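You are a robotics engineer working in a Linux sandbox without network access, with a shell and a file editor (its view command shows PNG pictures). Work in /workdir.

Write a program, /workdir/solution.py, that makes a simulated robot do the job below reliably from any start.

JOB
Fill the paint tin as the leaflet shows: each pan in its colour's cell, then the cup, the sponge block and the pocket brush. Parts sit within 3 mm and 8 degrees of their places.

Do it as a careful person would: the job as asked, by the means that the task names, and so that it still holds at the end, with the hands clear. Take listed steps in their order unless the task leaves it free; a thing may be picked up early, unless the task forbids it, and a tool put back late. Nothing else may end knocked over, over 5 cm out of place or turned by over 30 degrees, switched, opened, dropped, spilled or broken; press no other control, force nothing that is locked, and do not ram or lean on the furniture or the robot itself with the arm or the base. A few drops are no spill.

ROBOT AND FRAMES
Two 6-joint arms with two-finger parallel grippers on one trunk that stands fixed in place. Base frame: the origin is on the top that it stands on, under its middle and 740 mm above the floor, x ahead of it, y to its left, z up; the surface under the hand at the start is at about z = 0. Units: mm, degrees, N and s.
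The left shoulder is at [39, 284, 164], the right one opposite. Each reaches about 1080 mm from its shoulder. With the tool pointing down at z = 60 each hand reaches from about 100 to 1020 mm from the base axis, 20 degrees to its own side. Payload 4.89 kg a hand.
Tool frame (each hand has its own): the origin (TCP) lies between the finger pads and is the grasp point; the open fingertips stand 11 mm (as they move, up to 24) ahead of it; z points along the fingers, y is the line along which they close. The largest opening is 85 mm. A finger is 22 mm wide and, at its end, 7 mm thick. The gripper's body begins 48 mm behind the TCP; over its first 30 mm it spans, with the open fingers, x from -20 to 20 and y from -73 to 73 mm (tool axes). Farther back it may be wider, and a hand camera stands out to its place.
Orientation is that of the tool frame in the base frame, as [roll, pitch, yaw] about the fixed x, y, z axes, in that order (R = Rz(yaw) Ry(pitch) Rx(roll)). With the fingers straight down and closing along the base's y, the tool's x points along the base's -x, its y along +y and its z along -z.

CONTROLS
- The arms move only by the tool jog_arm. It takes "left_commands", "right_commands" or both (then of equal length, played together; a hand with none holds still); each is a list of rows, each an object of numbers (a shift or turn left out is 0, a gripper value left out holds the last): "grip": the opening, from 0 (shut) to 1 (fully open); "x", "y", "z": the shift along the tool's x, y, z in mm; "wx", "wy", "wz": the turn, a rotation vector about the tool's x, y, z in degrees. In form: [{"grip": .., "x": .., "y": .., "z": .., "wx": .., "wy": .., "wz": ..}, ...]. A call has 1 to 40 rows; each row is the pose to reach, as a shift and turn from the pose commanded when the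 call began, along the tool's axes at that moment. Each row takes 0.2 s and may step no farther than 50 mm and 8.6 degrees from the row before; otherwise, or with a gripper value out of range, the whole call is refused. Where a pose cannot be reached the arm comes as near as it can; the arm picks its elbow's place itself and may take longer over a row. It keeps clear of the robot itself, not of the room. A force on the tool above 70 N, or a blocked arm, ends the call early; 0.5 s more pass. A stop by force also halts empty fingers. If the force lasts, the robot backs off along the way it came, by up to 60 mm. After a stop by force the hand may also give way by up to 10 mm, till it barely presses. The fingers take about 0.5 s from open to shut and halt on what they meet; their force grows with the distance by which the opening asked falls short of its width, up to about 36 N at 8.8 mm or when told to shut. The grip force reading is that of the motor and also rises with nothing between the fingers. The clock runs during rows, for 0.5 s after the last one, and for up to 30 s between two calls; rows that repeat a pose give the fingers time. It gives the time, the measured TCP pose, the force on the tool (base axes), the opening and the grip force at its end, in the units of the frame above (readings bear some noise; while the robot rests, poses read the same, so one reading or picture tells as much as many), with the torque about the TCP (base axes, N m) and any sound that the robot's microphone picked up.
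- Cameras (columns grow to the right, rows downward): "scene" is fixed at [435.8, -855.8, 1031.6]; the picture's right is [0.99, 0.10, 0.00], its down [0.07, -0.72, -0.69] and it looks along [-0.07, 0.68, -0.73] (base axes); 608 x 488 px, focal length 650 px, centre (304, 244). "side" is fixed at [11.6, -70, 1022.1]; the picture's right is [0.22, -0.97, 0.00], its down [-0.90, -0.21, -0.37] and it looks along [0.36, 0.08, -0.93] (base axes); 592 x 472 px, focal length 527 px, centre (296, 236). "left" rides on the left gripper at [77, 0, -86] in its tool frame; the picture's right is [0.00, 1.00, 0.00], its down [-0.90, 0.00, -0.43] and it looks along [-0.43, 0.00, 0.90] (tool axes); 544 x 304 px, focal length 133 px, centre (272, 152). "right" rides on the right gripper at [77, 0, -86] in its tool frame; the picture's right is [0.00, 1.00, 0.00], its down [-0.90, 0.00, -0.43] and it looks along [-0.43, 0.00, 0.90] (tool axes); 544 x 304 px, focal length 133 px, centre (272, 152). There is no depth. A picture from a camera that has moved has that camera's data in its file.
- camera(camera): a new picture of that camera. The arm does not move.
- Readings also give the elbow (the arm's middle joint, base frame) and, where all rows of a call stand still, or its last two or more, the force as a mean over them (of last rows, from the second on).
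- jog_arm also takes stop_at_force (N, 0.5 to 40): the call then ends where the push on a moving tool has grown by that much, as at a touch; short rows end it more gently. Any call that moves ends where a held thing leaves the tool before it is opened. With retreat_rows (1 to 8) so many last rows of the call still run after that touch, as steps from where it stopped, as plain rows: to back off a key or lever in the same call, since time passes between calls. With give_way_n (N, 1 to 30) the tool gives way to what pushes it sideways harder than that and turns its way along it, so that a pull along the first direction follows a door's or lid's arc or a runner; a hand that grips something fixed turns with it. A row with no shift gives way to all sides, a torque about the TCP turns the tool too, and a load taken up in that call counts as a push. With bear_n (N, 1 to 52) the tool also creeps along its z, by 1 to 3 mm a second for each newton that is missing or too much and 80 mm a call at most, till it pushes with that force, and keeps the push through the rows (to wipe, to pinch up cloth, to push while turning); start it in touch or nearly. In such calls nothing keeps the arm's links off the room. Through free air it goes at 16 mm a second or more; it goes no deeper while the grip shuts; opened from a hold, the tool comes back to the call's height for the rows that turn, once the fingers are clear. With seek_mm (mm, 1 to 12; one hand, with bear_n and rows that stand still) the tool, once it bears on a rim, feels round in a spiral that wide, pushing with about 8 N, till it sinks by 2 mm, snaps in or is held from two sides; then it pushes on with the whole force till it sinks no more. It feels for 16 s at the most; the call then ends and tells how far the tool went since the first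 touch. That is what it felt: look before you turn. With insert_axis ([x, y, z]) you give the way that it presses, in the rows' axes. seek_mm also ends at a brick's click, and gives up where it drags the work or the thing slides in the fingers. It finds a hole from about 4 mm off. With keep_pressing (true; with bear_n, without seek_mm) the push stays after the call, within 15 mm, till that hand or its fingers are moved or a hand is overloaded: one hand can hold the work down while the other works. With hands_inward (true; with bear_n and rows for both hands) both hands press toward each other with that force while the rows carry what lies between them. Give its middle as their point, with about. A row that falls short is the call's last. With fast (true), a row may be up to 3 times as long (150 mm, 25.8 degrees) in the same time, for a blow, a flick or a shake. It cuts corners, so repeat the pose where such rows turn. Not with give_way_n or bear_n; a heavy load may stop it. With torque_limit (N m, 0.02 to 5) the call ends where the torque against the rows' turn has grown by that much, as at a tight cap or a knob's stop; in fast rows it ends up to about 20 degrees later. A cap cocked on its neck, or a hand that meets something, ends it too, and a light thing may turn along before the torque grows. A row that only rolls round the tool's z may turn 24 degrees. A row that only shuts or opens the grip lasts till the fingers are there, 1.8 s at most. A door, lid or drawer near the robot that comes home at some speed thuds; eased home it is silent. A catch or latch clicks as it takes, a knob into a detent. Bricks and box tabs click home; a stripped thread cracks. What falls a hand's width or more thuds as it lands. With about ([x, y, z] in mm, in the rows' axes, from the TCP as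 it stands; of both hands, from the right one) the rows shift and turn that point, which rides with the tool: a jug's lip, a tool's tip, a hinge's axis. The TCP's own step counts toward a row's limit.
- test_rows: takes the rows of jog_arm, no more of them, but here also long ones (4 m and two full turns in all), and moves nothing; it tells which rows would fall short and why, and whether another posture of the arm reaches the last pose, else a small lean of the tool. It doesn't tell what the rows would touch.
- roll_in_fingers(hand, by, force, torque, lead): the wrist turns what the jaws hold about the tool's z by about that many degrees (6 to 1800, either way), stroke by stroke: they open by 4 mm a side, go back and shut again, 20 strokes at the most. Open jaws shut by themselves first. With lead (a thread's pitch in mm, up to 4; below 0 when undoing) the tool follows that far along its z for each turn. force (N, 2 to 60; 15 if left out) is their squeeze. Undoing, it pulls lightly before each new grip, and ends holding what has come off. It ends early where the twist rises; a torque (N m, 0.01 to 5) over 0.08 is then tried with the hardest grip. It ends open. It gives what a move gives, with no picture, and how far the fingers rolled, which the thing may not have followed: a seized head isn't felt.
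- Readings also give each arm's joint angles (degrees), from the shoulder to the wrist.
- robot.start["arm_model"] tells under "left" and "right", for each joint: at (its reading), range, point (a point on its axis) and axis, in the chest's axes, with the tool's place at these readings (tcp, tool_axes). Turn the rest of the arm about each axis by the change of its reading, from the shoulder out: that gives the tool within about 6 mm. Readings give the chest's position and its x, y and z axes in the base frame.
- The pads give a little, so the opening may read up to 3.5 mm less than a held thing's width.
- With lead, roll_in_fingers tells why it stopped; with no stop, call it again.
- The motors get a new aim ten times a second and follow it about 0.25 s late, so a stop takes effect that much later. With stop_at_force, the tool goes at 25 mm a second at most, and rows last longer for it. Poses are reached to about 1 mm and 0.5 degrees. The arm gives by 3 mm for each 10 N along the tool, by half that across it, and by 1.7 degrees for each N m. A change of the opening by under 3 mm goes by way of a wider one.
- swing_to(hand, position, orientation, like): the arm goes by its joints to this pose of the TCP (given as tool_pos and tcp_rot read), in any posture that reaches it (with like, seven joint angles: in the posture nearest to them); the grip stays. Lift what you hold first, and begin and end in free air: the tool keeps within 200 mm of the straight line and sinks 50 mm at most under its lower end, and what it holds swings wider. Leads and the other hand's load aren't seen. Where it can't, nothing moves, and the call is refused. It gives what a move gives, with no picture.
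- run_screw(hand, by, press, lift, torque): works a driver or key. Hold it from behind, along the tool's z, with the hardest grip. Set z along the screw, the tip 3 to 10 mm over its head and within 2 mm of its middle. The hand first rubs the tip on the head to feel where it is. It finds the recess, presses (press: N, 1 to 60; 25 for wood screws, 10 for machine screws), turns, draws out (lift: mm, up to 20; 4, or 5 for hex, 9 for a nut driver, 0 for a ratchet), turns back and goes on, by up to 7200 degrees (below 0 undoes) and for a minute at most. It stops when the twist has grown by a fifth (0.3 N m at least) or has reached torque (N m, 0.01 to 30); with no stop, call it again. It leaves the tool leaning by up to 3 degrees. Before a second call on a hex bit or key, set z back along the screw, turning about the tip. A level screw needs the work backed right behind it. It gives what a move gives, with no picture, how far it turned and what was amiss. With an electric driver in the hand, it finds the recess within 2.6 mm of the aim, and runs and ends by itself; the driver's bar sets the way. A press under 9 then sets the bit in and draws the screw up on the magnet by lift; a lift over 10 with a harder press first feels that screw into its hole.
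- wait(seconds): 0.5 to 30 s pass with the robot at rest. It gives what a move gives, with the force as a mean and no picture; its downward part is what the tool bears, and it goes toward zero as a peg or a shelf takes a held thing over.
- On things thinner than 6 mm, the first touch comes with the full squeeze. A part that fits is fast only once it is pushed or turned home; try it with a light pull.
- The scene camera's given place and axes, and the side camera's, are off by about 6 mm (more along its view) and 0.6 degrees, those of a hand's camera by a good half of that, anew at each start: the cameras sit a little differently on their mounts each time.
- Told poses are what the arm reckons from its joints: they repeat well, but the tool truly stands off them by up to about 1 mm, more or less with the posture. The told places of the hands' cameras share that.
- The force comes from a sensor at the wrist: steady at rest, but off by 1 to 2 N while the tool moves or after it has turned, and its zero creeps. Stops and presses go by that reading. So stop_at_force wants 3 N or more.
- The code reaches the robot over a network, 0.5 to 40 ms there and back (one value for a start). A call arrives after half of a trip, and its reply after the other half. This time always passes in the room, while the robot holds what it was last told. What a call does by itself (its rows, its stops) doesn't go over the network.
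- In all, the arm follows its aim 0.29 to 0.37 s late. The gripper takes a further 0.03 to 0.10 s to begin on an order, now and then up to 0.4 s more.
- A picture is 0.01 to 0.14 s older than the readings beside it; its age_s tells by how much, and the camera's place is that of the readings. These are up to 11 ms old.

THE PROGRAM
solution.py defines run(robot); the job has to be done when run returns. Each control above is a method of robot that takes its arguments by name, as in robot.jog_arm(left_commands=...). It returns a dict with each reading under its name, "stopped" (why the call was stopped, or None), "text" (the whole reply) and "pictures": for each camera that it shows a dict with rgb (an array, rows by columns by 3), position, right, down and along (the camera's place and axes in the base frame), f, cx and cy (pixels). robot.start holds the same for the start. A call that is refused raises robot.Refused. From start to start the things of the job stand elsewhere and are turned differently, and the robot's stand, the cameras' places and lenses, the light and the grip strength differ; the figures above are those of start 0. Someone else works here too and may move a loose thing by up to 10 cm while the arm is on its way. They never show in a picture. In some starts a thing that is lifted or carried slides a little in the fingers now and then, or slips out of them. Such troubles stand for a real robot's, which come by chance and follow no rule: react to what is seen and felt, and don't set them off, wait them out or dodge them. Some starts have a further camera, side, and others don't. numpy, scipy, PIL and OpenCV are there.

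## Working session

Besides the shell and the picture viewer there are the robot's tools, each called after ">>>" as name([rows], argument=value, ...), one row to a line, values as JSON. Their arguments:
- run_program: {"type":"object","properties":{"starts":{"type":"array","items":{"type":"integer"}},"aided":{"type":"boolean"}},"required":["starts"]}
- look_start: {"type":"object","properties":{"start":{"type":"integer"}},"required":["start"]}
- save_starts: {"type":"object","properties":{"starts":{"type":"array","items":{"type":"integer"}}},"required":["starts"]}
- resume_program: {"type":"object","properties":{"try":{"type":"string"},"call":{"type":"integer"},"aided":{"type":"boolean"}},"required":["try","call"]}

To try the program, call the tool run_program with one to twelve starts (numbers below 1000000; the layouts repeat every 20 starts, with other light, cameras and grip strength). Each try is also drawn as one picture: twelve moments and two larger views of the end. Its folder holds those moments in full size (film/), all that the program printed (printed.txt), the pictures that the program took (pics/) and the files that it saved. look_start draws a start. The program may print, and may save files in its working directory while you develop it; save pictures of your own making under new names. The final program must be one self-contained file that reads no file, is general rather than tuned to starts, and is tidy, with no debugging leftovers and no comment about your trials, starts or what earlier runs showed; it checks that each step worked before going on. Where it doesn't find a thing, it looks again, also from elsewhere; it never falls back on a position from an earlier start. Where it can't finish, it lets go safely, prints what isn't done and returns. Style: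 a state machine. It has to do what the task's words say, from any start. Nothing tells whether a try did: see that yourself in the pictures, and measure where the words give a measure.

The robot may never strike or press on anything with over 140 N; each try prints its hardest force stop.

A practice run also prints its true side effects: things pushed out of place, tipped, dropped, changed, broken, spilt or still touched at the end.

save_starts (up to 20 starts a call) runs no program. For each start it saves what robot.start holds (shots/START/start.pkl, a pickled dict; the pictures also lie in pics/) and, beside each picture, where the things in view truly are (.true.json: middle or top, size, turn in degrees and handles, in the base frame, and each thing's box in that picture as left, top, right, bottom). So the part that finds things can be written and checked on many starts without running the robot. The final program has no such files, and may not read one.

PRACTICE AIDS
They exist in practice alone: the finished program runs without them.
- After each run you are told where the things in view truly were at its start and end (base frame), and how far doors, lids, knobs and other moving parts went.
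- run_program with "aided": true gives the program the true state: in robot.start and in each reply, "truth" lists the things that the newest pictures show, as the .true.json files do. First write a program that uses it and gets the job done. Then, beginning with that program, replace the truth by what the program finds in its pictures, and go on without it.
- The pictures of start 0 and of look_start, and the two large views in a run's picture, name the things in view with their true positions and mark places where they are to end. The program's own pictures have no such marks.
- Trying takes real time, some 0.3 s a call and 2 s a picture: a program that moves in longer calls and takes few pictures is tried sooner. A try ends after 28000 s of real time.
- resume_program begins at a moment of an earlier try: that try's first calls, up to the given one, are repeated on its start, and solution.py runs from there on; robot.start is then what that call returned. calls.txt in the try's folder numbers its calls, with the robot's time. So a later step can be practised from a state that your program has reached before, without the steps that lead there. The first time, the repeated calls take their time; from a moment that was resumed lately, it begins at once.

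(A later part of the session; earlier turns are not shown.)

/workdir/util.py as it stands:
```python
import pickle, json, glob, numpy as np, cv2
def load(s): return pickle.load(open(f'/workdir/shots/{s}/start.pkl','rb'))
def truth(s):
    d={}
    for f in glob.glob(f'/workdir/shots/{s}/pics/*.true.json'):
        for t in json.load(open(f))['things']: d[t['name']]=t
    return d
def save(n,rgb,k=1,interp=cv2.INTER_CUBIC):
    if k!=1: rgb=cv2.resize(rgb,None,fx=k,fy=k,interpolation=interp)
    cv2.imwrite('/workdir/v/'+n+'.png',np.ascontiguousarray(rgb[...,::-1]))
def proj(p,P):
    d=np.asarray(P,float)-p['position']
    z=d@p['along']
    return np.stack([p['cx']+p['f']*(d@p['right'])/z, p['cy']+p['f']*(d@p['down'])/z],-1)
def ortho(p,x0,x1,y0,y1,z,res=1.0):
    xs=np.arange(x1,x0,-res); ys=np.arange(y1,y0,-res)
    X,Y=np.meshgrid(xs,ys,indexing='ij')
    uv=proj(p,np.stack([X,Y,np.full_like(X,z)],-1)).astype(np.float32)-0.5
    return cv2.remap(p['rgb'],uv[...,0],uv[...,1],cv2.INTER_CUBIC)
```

View /workdir/v/m0.png

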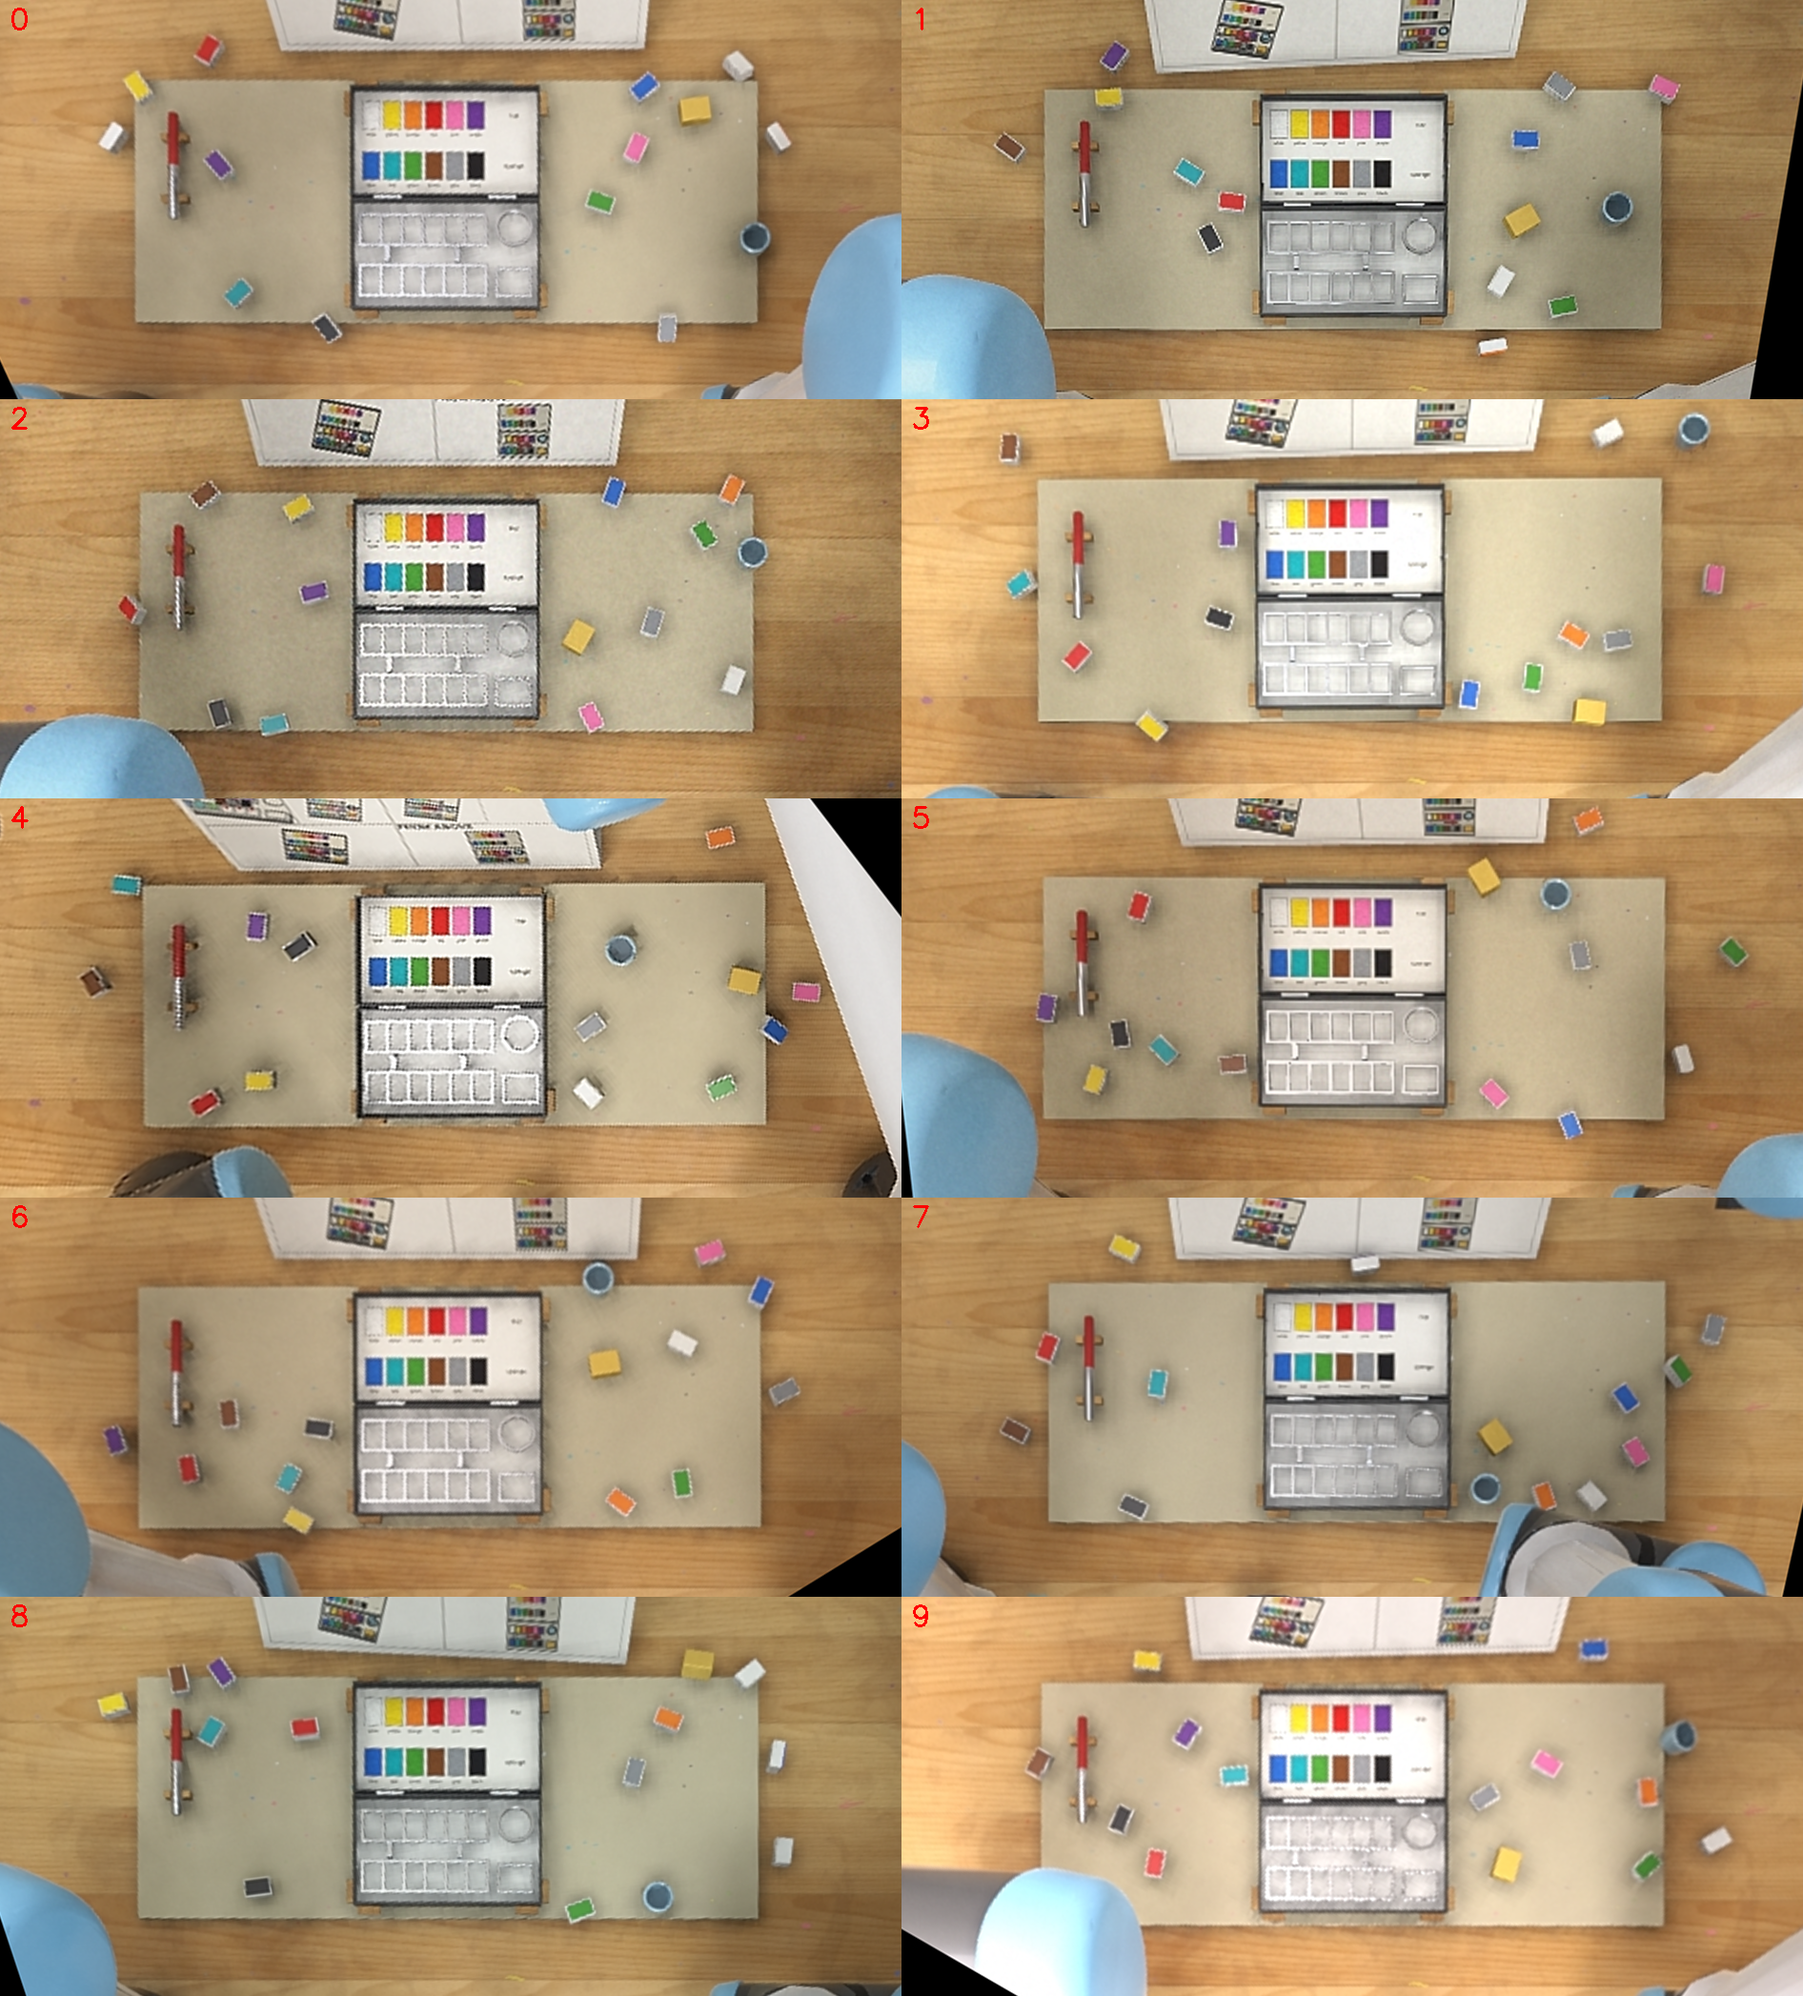

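View /workdir/v/m1.png

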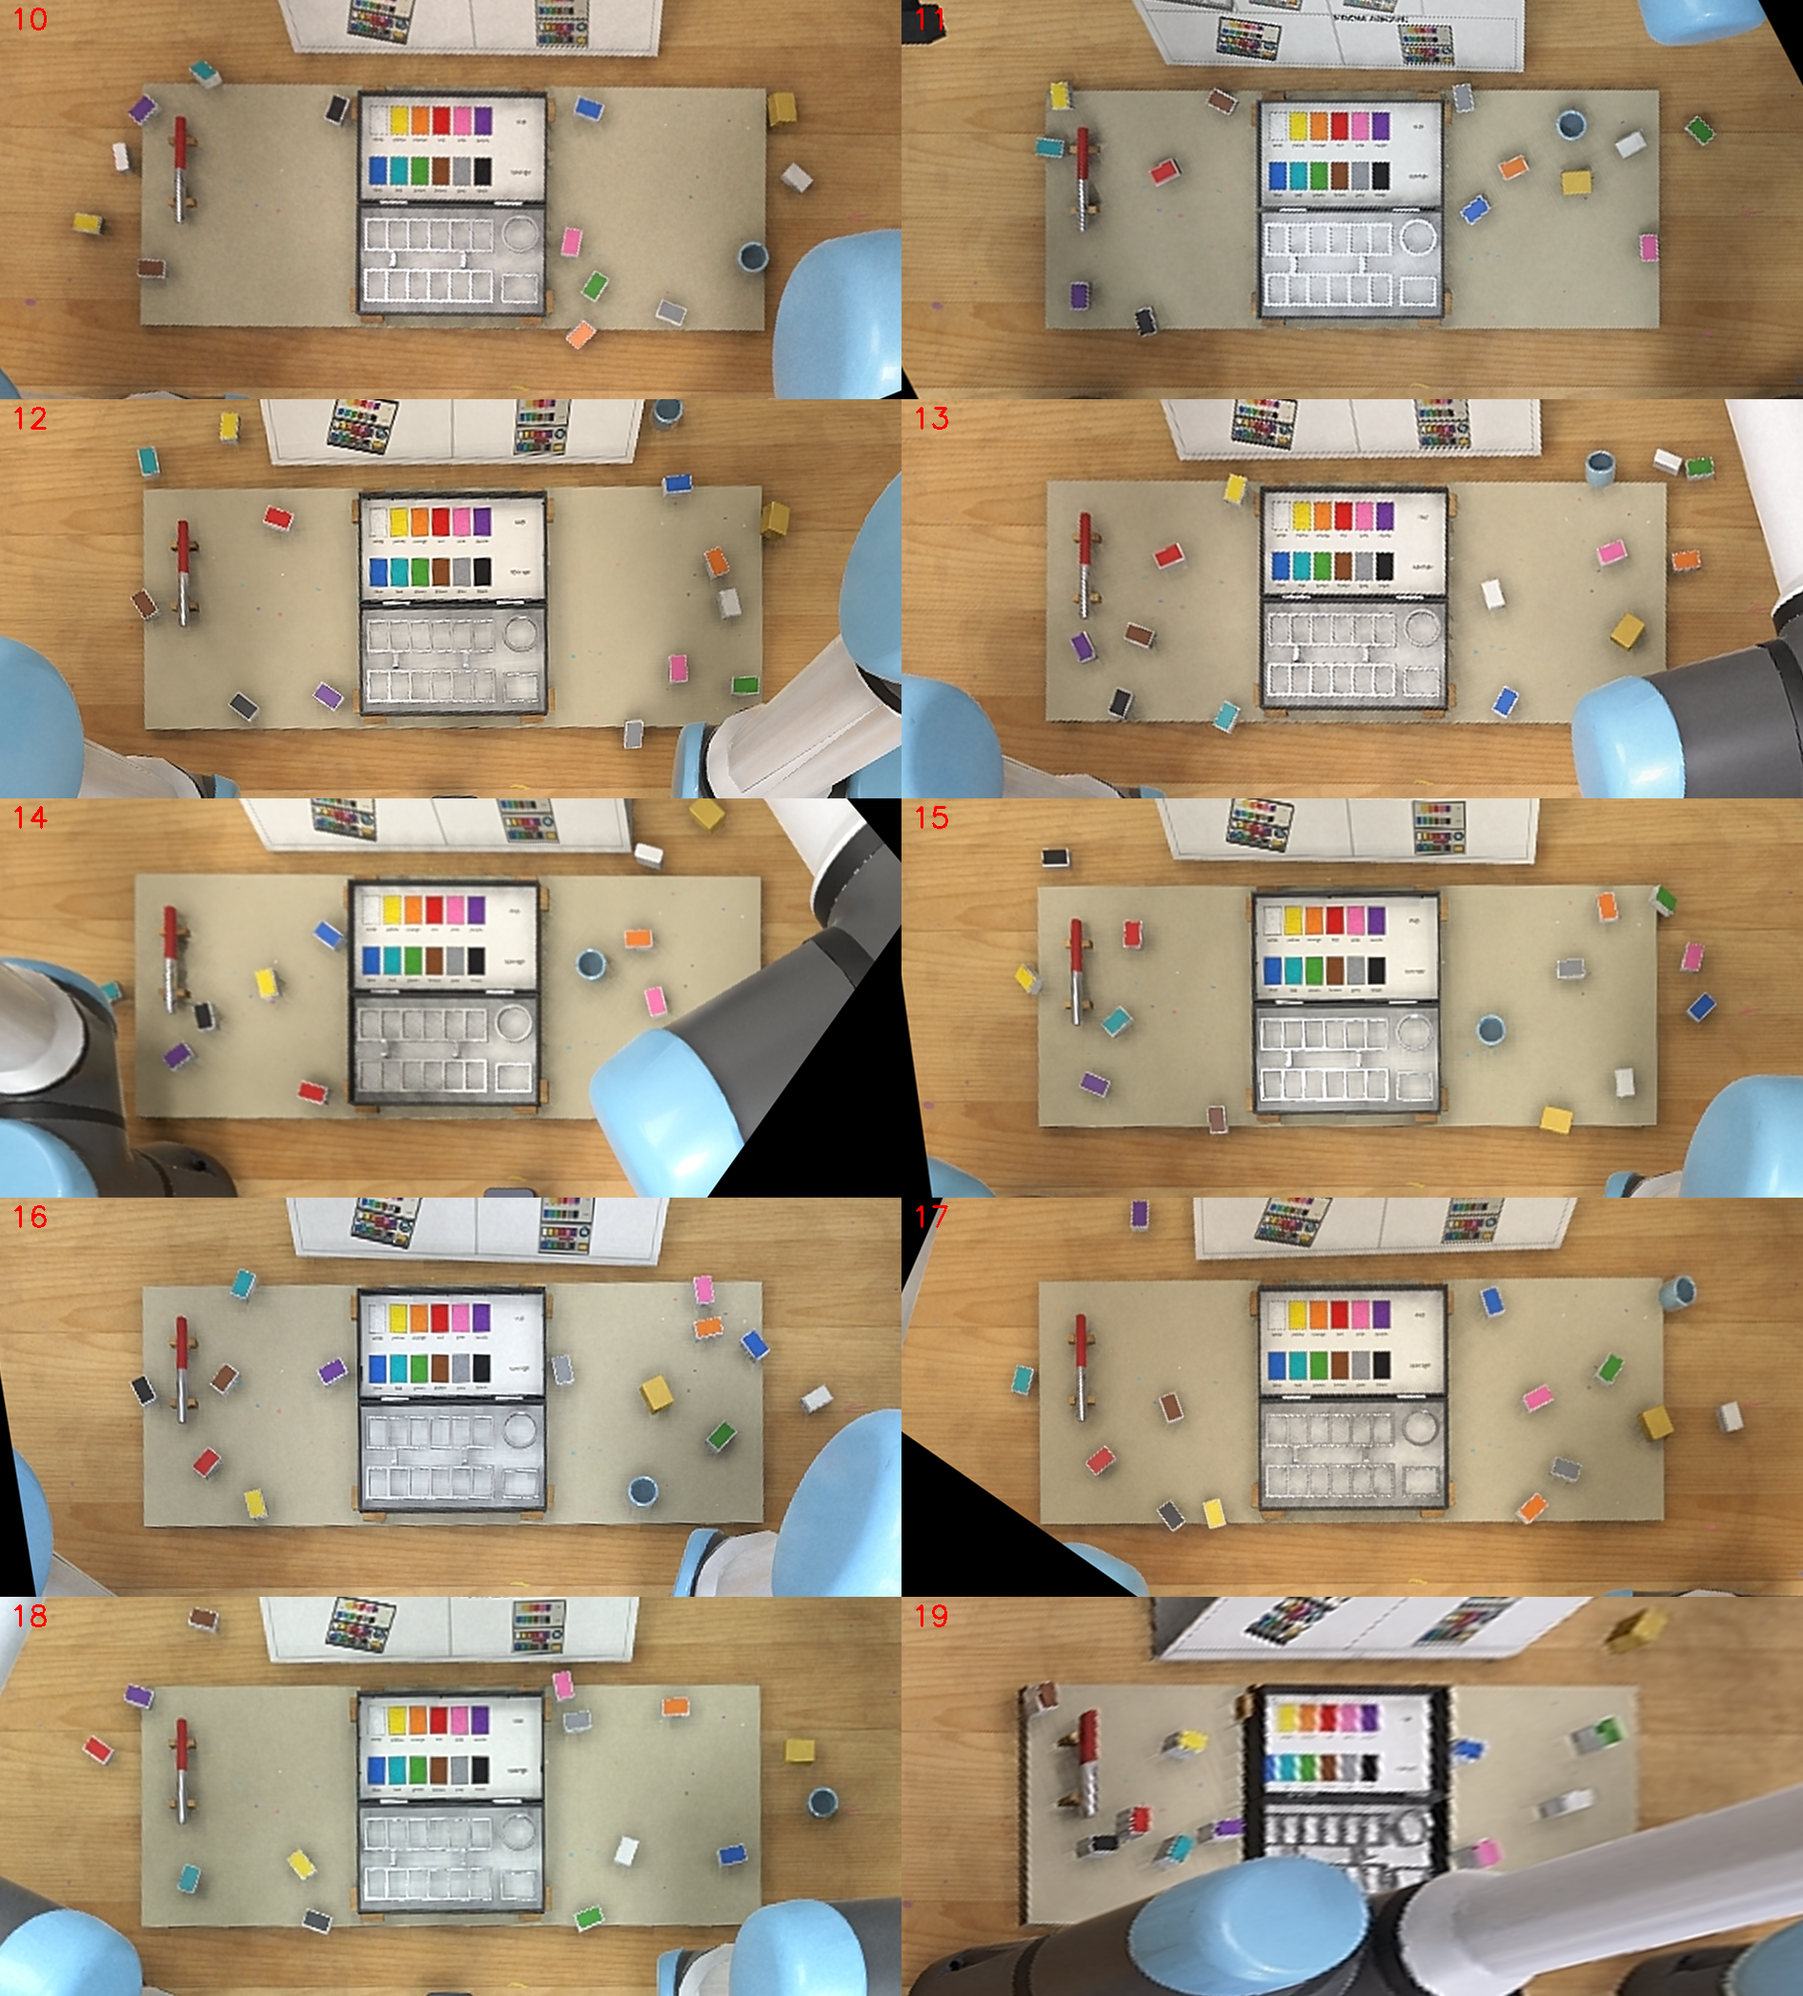

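```bash
cd /workdir; cat > base.py <<'EOF'
import numpy as np, cv2, pickle, time
from scipy.spatial.transform import Rotation as Rot
def rpy(a): return Rot.from_euler('xyz',a,degrees=True).as_matrix()
def rz(a): return Rot.from_euler('z',a,degrees=True).as_matrix()
def rv(v): return Rot.from_rotvec(v,degrees=True).as_matrix()
DOWN=np.diag([-1.,1,-1])
class Arm:
    def __init__(s,ctx,side): s.c=ctx; s.side=side
    @property
    def p(s): return np.array(s.c.last[s.side+'_tool_pos'],float)
    @property
    def R(s): return rpy(s.c.last[s.side+'_tcp_rot'])
    def rows(s,p,R,step=45,turn=8,grip=None,p0=None,R0=None):
        p0=s.p if p0 is None else p0; R0=s.R if R0 is None else R0
        d=R0.T@(np.array(p)-p0); w=Rot.from_matrix(R0.T@R).as_rotvec(degrees=True)
        n=int(max(1,np.ceil(np.linalg.norm(d)/step),np.ceil(np.linalg.norm(w)/turn)))
        out=[]
        for i in range(1,n+1):
            r=dict(zip(['x','y','z','wx','wy','wz'],map(float,np.r_[d,w]*i/n)))
            if grip is not None: r['grip']=grip
            out.append(r)
        return out
    def jog(s,rows,**k):
        r=s.c.robot.jog_arm(**{s.side+'_commands':rows},**k); s.c.last=r
        if r['stopped']: print('stopped',r['stopped'])
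        return r
    def go(s,p,R=None,grip=None,step=45,**k):
        R=s.R if R is None else R
        r=s.jog(s.rows(p,R,grip=grip,step=step),**k)
        print(s.side,'go',np.round(p,1),'->',s.p,s.c.last[s.side+'_tcp_rot'],'F',r[s.side+'_ft_force'],'op',r[s.side+'_opening'],'t',r['time_s'],list(r.get('pictures',{})))
        return r
class Ctx:
    def __init__(s,robot):
        s.robot=robot; s.last=robot.start; s.L=Arm(s,'left'); s.R=Arm(s,'right'); s.log=[]
    def snap(s,cam,tag=''):
        r=s.robot.camera(camera=cam)
        s.log.append(dict(tag=tag,cam=cam,pic=r['pictures'][cam],read={k:v for k,v in s.last.items() if k!='pictures'},truth=r.get('truth')))
        return r
    def dump(s): pickle.dump(s.log,open('log.pkl','wb'))
EOF
cat base.py > solution.py; cat >> solution.py <<'EOF'
def run(robot):
    c=Ctx(robot)
    A=c.R
    r=A.go([450,-200,330],DOWN)
    print(r['text']); print(r.keys())
    c.L.go([450,350,330],DOWN)
    A.go([330,0,200],DOWN); r=c.snap('right','a'); print(r['text']); print(r.keys())
    A.go([330,0,100],DOWN); c.snap('right','b')
    A.go([300,0,70],DOWN); c.snap('right','c')
    A.go([300,50,70],DOWN); c.snap('right','c')
    A.go([300,-50,70],DOWN); c.snap('right','c')
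    A.go([420,0,80],DOWN); c.snap('right','d')
    A.go([300,0,80],rz(90)@DOWN); c.snap('right','e')
    A.go([300,-50,70],rz(90)@DOWN); c.snap('right','e')
    A.go([300,0,80],DOWN,grip=0.35);c.snap('right','f')
    A.go([300,0,80],rz(-90)@DOWN); c.snap('right','e')
    A.go([300,50,70],rz(-90)@DOWN); c.snap('right','e')
    A.go([300,0,200],DOWN,grip=1)
    R=rz(180)@DOWN
    A.go([400,0,200],rz(85)@DOWN)
    A.go([400,0,200],rz(170)@DOWN); c.snap('right','g')
    A.go([400,0,200],rz(85)@DOWN)
    A.go([450,20,230],DOWN)
    A.go([520,100,230],rv([0,-20,0])@DOWN); c.snap('right','leaf')
    A.go([520,-60,230],rv([0,-20,0])@DOWN); c.snap('right','leaf')
    A.go([510,-60,140],rv([0,-20,0])@DOWN); c.snap('right','leaf')
    A.go([510,100,140],rv([0,-20,0])@DOWN); c.snap('right','leaf')
    A.go([510,20,170],rv([0,-20,0])@DOWN); c.snap('right','leaf')
    A.go([450,-250,250],DOWN)
    c.L.go([390,309,80],DOWN); c.snap('left','brush')
    c.L.go([390,309,80],rz(-90)@DOWN); c.snap('left','brush')
    c.snap('scene');c.snap('side')
    c.dump()
EOF
```

```text
(no output)
```

>>> run_program(starts=[1], aided=true)

```text
start 1: the program ran to its end; ended at 50 s after 47 calls; force stops 0; side effects: none; picture: runs/003_start1/film.png
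truly, at the start (base frame, mm): white paint pan middle [268.0, -170.0, 17.0], turned -120.0 degrees; yellow paint pan middle [479.0, 282.0, 17.0], turned -174.0 degrees; orange paint pan middle [193.0, -161.0, 10.0], turned 10.0 degrees; red paint pan middle [359.0, 140.0, 17.0], turned -8.0 degrees; pink paint pan middle [491.0, -358.0, 17.0], turned -24.0 degrees; purple paint pan middle [531.0, 277.0, 8.0], turned -126.0 degrees; blue paint pan middle [431.0, -198.0, 17.0], turned -2.0 degrees; teal paint pan middle [393.0, 189.0, 17.0], turned -32.0 degrees; green paint pan middle [239.0, -241.0, 17.0], turned 12.0 degrees; brown paint pan middle [426.0, 399.0, 8.0], turned 143.0 degrees; grey paint pan middle [493.0, -238.0, 17.0], turned -38.0 degrees; black paint pan middle [317.0, 165.0, 17.0], turned -63.0 degrees; small water cup middle [350.0, -301.0, 20.0], turned -21.0 degrees; sponge block middle [338.0, -194.0, 18.0], turned 120.0 degrees; pocket brush middle [390.0, 309.0, 23.0], turned 90.0 degrees; leaflet middle [621.0, 24.0, 133.0], turned -87.0 degrees
truly, at the end (base frame, mm): white paint pan middle [268.0, -170.0, 17.0], turned -120.0 degrees; yellow paint pan middle [479.0, 282.0, 17.0], turned -174.0 degrees; orange paint pan middle [193.0, -161.0, 10.0], turned 10.0 degrees; red paint pan middle [359.0, 140.0, 17.0], turned -8.0 degrees; pink paint pan middle [491.0, -358.0, 17.0], turned -24.0 degrees; purple paint pan middle [531.0, 277.0, 8.0], turned -126.0 degrees; blue paint pan middle [431.0, -198.0, 17.0], turned -2.0 degrees; teal paint pan middle [393.0, 189.0, 17.0], turned -32.0 degrees; green paint pan middle [239.0, -241.0, 17.0], turned 12.0 degrees; brown paint pan middle [426.0, 399.0, 8.0], turned 143.0 degrees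; grey paint pan middle [493.0, -238.0, 17.0], turned -38.0 degrees; black paint pan middle [317.0, 165.0, 17.0], turned -63.0 degrees; small water cup middle [350.0, -301.0, 20.0], turned -21.0 degrees; sponge block middle [338.0, -194.0, 18.0], turned 120.0 degrees; pocket brush middle [390.0, 309.0, 23.0], turned 90.0 degrees; paint tin lid middle [419.0, 0.0, 13.0], turned to 180.0 degrees (shut 0.0, open 180.0)
truly, parts that move: paint tin lid turns from 0 (shut) to 180 (open) degrees: 180 at the start, 180 to 180 on the way, 180 at the end
, 'pictures'])
right go [330   0 100] -> [330.1   1.   99.6] [179.8, -0.1, -180.0] F [-0.2, 0.6, 0.2] op 85.2 t 6.0 []
right go [300   0  70] -> [ 3.004e+02 -1.000e-01  7.020e+01] [179.8, 0.1, 180.0] F [0.0, 0.1, 0.5] op 85.2 t 6.9 []
right go [300  50  70] -> [300.1  50.7  70.1] [-179.6, -0.2, -180.0] F [-0.2, -0.4, 0.2] op 85.2 t 7.9 []
right go [300 -50  70] -> [299.4 -50.2  69.4] [179.6, 0.0, -180.0] F [-0.3, 0.9, 0.4] op 85.2 t 9.2 []
right go [420   0  80] -> [ 4.207e+02 -2.000e-01  8.010e+01] [-179.7, 0.1, -180.0] F [-0.7, 0.2, -0.1] op 85.2 t 10.6 []
right go [300   0  80] -> [300.1  -0.   80. ] [-179.8, 0.0, -90.1] F [0.0, -0.6, -2.2] op 85.2 t 13.6 []
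right go [300 -50  70] -> [299.6 -50.2  69.9] [179.7, 0.4, -90.1] F [-0.1, -0.2, -1.6] op 85.2 t 14.7 []
right go [300   0  80] -> [2.991e+02 2.000e-01 8.000e+01] [-179.8, 0.2, -179.8] F [0.3, -0.3, 0.4] op 29.5 t 17.8 []
right go [300   0  80] -> [300.5   0.   79.6] [-179.8, 0.1, 90.1] F [0.1, 0.1, 2.1] op 29.5 t 20.8 []
right go [300  50  70] -> [300.1  50.3  70.3] [179.9, 0.0, 90.1] F [0.2, 0.0, 2.1] op 29.5 t 21.9 []
right go [300   0 200] -> [ 2.994e+02 -2.000e-01  1.997e+02] [179.8, 0.1, 179.6] F [0.0, 0.5, -0.1] op 85.2 t 24.9 []
right go [400   0 200] -> [ 4.008e+02 -1.000e-01  2.003e+02] [179.6, -0.2, -94.7] F [-0.5, 0.0, -1.6] op 85.2 t 27.8 []
right go [400   0 200] -> [400.    0.5 199.7] [179.9, -0.2, -10.2] F [-0.3, -0.5, -2.6] op 85.2 t 30.6 []
right go [400   0 200] -> [3.998e+02 3.000e-01 1.999e+02] [-179.9, 0.1, -94.9] F [-0.4, -0.2, -1.7] op 85.2 t 33.5 []
right go [450  20 230] -> [450.7  19.2 230.3] [179.9, 0.0, 179.8] F [-0.3, 0.5, 0.3] op 85.2 t 36.3 []
right go [520 100 230] -> [518.6 100.8 230.1] [179.9, 20.0, -179.8] F [-0.7, 0.0, 0.6] op 85.2 t 37.6 []
right go [520 -60 230] -> [520.  -60.9 229.9] [179.8, 20.1, 179.8] F [-0.4, 0.7, 0.9] op 85.2 t 39.1 []
right go [510 -60 140] -> [509.9 -60.4 140.3] [180.0, 20.1, 179.8] F [0.1, 0.7, 1.0] op 85.2 t 40.3 []
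right go [510 100 140] -> [509.3 100.6 139.5] [-179.4, 19.8, -179.5] F [0.0, 0.1, 0.2] op 85.2 t 42.0 []
right go [510  20 170] -> [510.4  19.5 169.5] [179.6, 19.8, 179.8] F [-0.2, 1.0, 0.2] op 85.2 t 43.0 []
right go [ 450 -250  250] -> [ 450.1 -249.6  249.7] [-180.0, 0.5, -179.8] F [0.1, 0.7, -0.2] op 85.2 t 45.1 []
left go [390 309  80] -> [389.8 309.6  80.7] [-180.0, 0.0, 180.0] F [-0.3, -0.1, 0.3] op 85.2 t 46.9 []
left go [390 309  80] -> [390.6 309.2  80.2] [-179.9, 0.0, 90.0] F [-4.3, -2.0, -4.1] op 85.2 t 50.0 []
```

```bash
cd /workdir; ls runs/003_start1 runs/003_start1/pics | head -60; head -c 2500 runs/003_start1/printed.txt; head -5 runs/003_start1/calls.txt; python3 -c "
from util import *
L=pickle.load(open('runs/003_start1/log.pkl','rb'))
print(len(L))
ims=[cv2.resize(l['pic']['rgb'],None,fx=1.7,fy=1.7,interpolation=cv2.INTER_CUBIC) for l in L[:18]]
save('a',np.vstack([np.hstack([ims[a],ims[b]]) for a,b in [(1,2),(6,7),(8,10)]]))
save('b',np.vstack([np.hstack([ims[a],ims[b]]) for a,b in [(12,13),(14,15),(16,17)]]))
"
```

```text
runs/003_start1:
calls.txt
film
film.png
log.pkl
pics
printed.txt
solution.py

runs/003_start1/pics:
000_left.json
000_left.png
000_right.json
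000_right.png
000_scene.json
000_scene.png
000_side.json
000_side.png
004_right.json
004_right.png
007_right.json
007_right.png
009_right.json
009_right.png
011_right.json
011_right.png
013_right.json
013_right.png
015_right.json
015_right.png
018_right.json
018_right.png
020_right.json
020_right.png
022_right.json
022_right.png
025_right.json
025_right.png
027_right.json
027_right.png
032_right.json
032_right.png
037_right.json
037_right.png
040_right.json
040_right.png
042_right.json
042_right.png
044_right.json
044_right.png
046_right.json
046_right.png
050_left.json
050_left.png
052_left.json
052_left.png
053_scene.json
053_scene.png
054_side.json
054_side.png
right go [ 450 -200  330] -> [ 449.2 -199.9  330.1] [-179.9, 0.2, -180.0] F [0.3, -0.2, 0.3] op 85.2 t 1.5 []
time_s: 1.5
left_tool_pos: [557.5, 261.1, 329.8]
left_tcp_rot: [-180.0, 0.0, 180.0]
left_ft_force: [0.1, 0.0, 0.0]
left_moment: [0.02, 0.01, 0.0]
left_opening: 85.2
left_gripper_force: 0.1
left_joint angles: [2.9, 1.7, 0.0, 90.7, 92.5, 90.0, 2.9]
left_elbow: [73.2, 411.9, 589.0]
right_tool_pos: [449.2, -199.9, 330.1]
right_tcp_rot: [-179.9, 0.2, -180.0]
right_ft_force: [0.3, -0.2, 0.3]
right_moment: [0.05, 0.04, 0.0]
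right_opening: 85.2
right_gripper_force: 0.1
right_joint angles: [12.2, -8.9, 0.0, 100.6, 91.9, 90.1, 12.2]
right_elbow: [-4.9, -427.0, 584.0]
right joints allow a turn about the tool's z of: [160.0, -180.0]
chest position: [0.2, 0.1, 163.9]
chest axes: [[1.0, 0.0, 0.0], [0.0, 1.0, 0.0], [0.0, 0.0, 1.0]]
dict_keys(['stopped', 'text', 'time_s', 'left_tool_pos', 'left_tcp_rot', 'left_ft_force', 'left_moment', 'left_opening', 'left_gripper_force', 'left_joint angles', 'left_elbow', 'right_tool_pos', 'right_tcp_rot', 'right_ft_force', 'right_moment', 'right_opening', 'right_gripper_force', 'right_joint angles', 'right_elbow', "right joints allow a turn about the tool's z of", 'chest position', 'chest axes', 'truth', 'pictures'])
left go [450 350 330] -> [449.2 349.4 329.7] [-179.8, 0.2, -180.0] F [-0.1, -0.3, 0.2] op 85.2 t 2.9 []
right go [330   0 200] -> [329.5  -0.6 200.3] [-179.7, 0.1, 180.0] F [-0.2, 0.1, 0.0] op 85.2 t 4.7 []
taken
dict_keys(['stopped', 'text', 'taken', 'truth', 'pictures'])
right go [330   0 100] -> [330.1   1.   99.6] [179.8, -0.1, -180.0] F [-0.2, 0.6, 0.2] op 85.2 t 6.0 []
right go [300   0  70] -> [ 3.004e+02 -1.000e-01  7.020e+01] [179.8, 0.1, 180.0] F [0.0, 0.1, 0.5] op 85.2 t 6.9 []
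right go [300  50  70] -> [300.1  50.7  70.1] [-179.6, -0.2, -180.0] F [-0.2, -0.4, 0.2] op 85.2 t 7.9 []
right go [300 -50  70] -> [299.4 -50.2  69.4] [179.6, 0.0, -180.0] F [-0.3, 0.9, 0.4] op 85.2 t 9.2 []
right go [420   0  80] -> [ 4.207e+02 -2.000e-01  8.010e+01] [-179.7, 0.1, -180.0] F [-0.7, 0.2, -0.1] op 85.2 t 10.6 []
right go [300   0  80] -> [300.1  -0.   80. ] [-179.8, 0.0, -90.1] F [0.0, -0.6, -2.2] op 85.2 t 13.6 []
right go [300 -50  70] -> [299.6 -50.2  69.9] [179.7, 0.4, -90.1] F [-0.1, -0.2, -1.6] op 85.2 t 14.7 []
right go [300   0  80] -> [2.991e+02 2.000e-01 8.000e+01] [-179.8, 0.2, -179.8] F [0.3, -0.3, 0.4] op 29.5 t 17.8 []
right go [300   0  80] -> [300.5   0.   79.6] [-179.8, 0.1, 90.1] F [0.1, 0.1, 2.1]1 1.5 s jog_arm
2 2.9 s jog_arm
3 4.7 s jog_arm
4 4.8 s camera
5 6.0 s jog_arm
21
```

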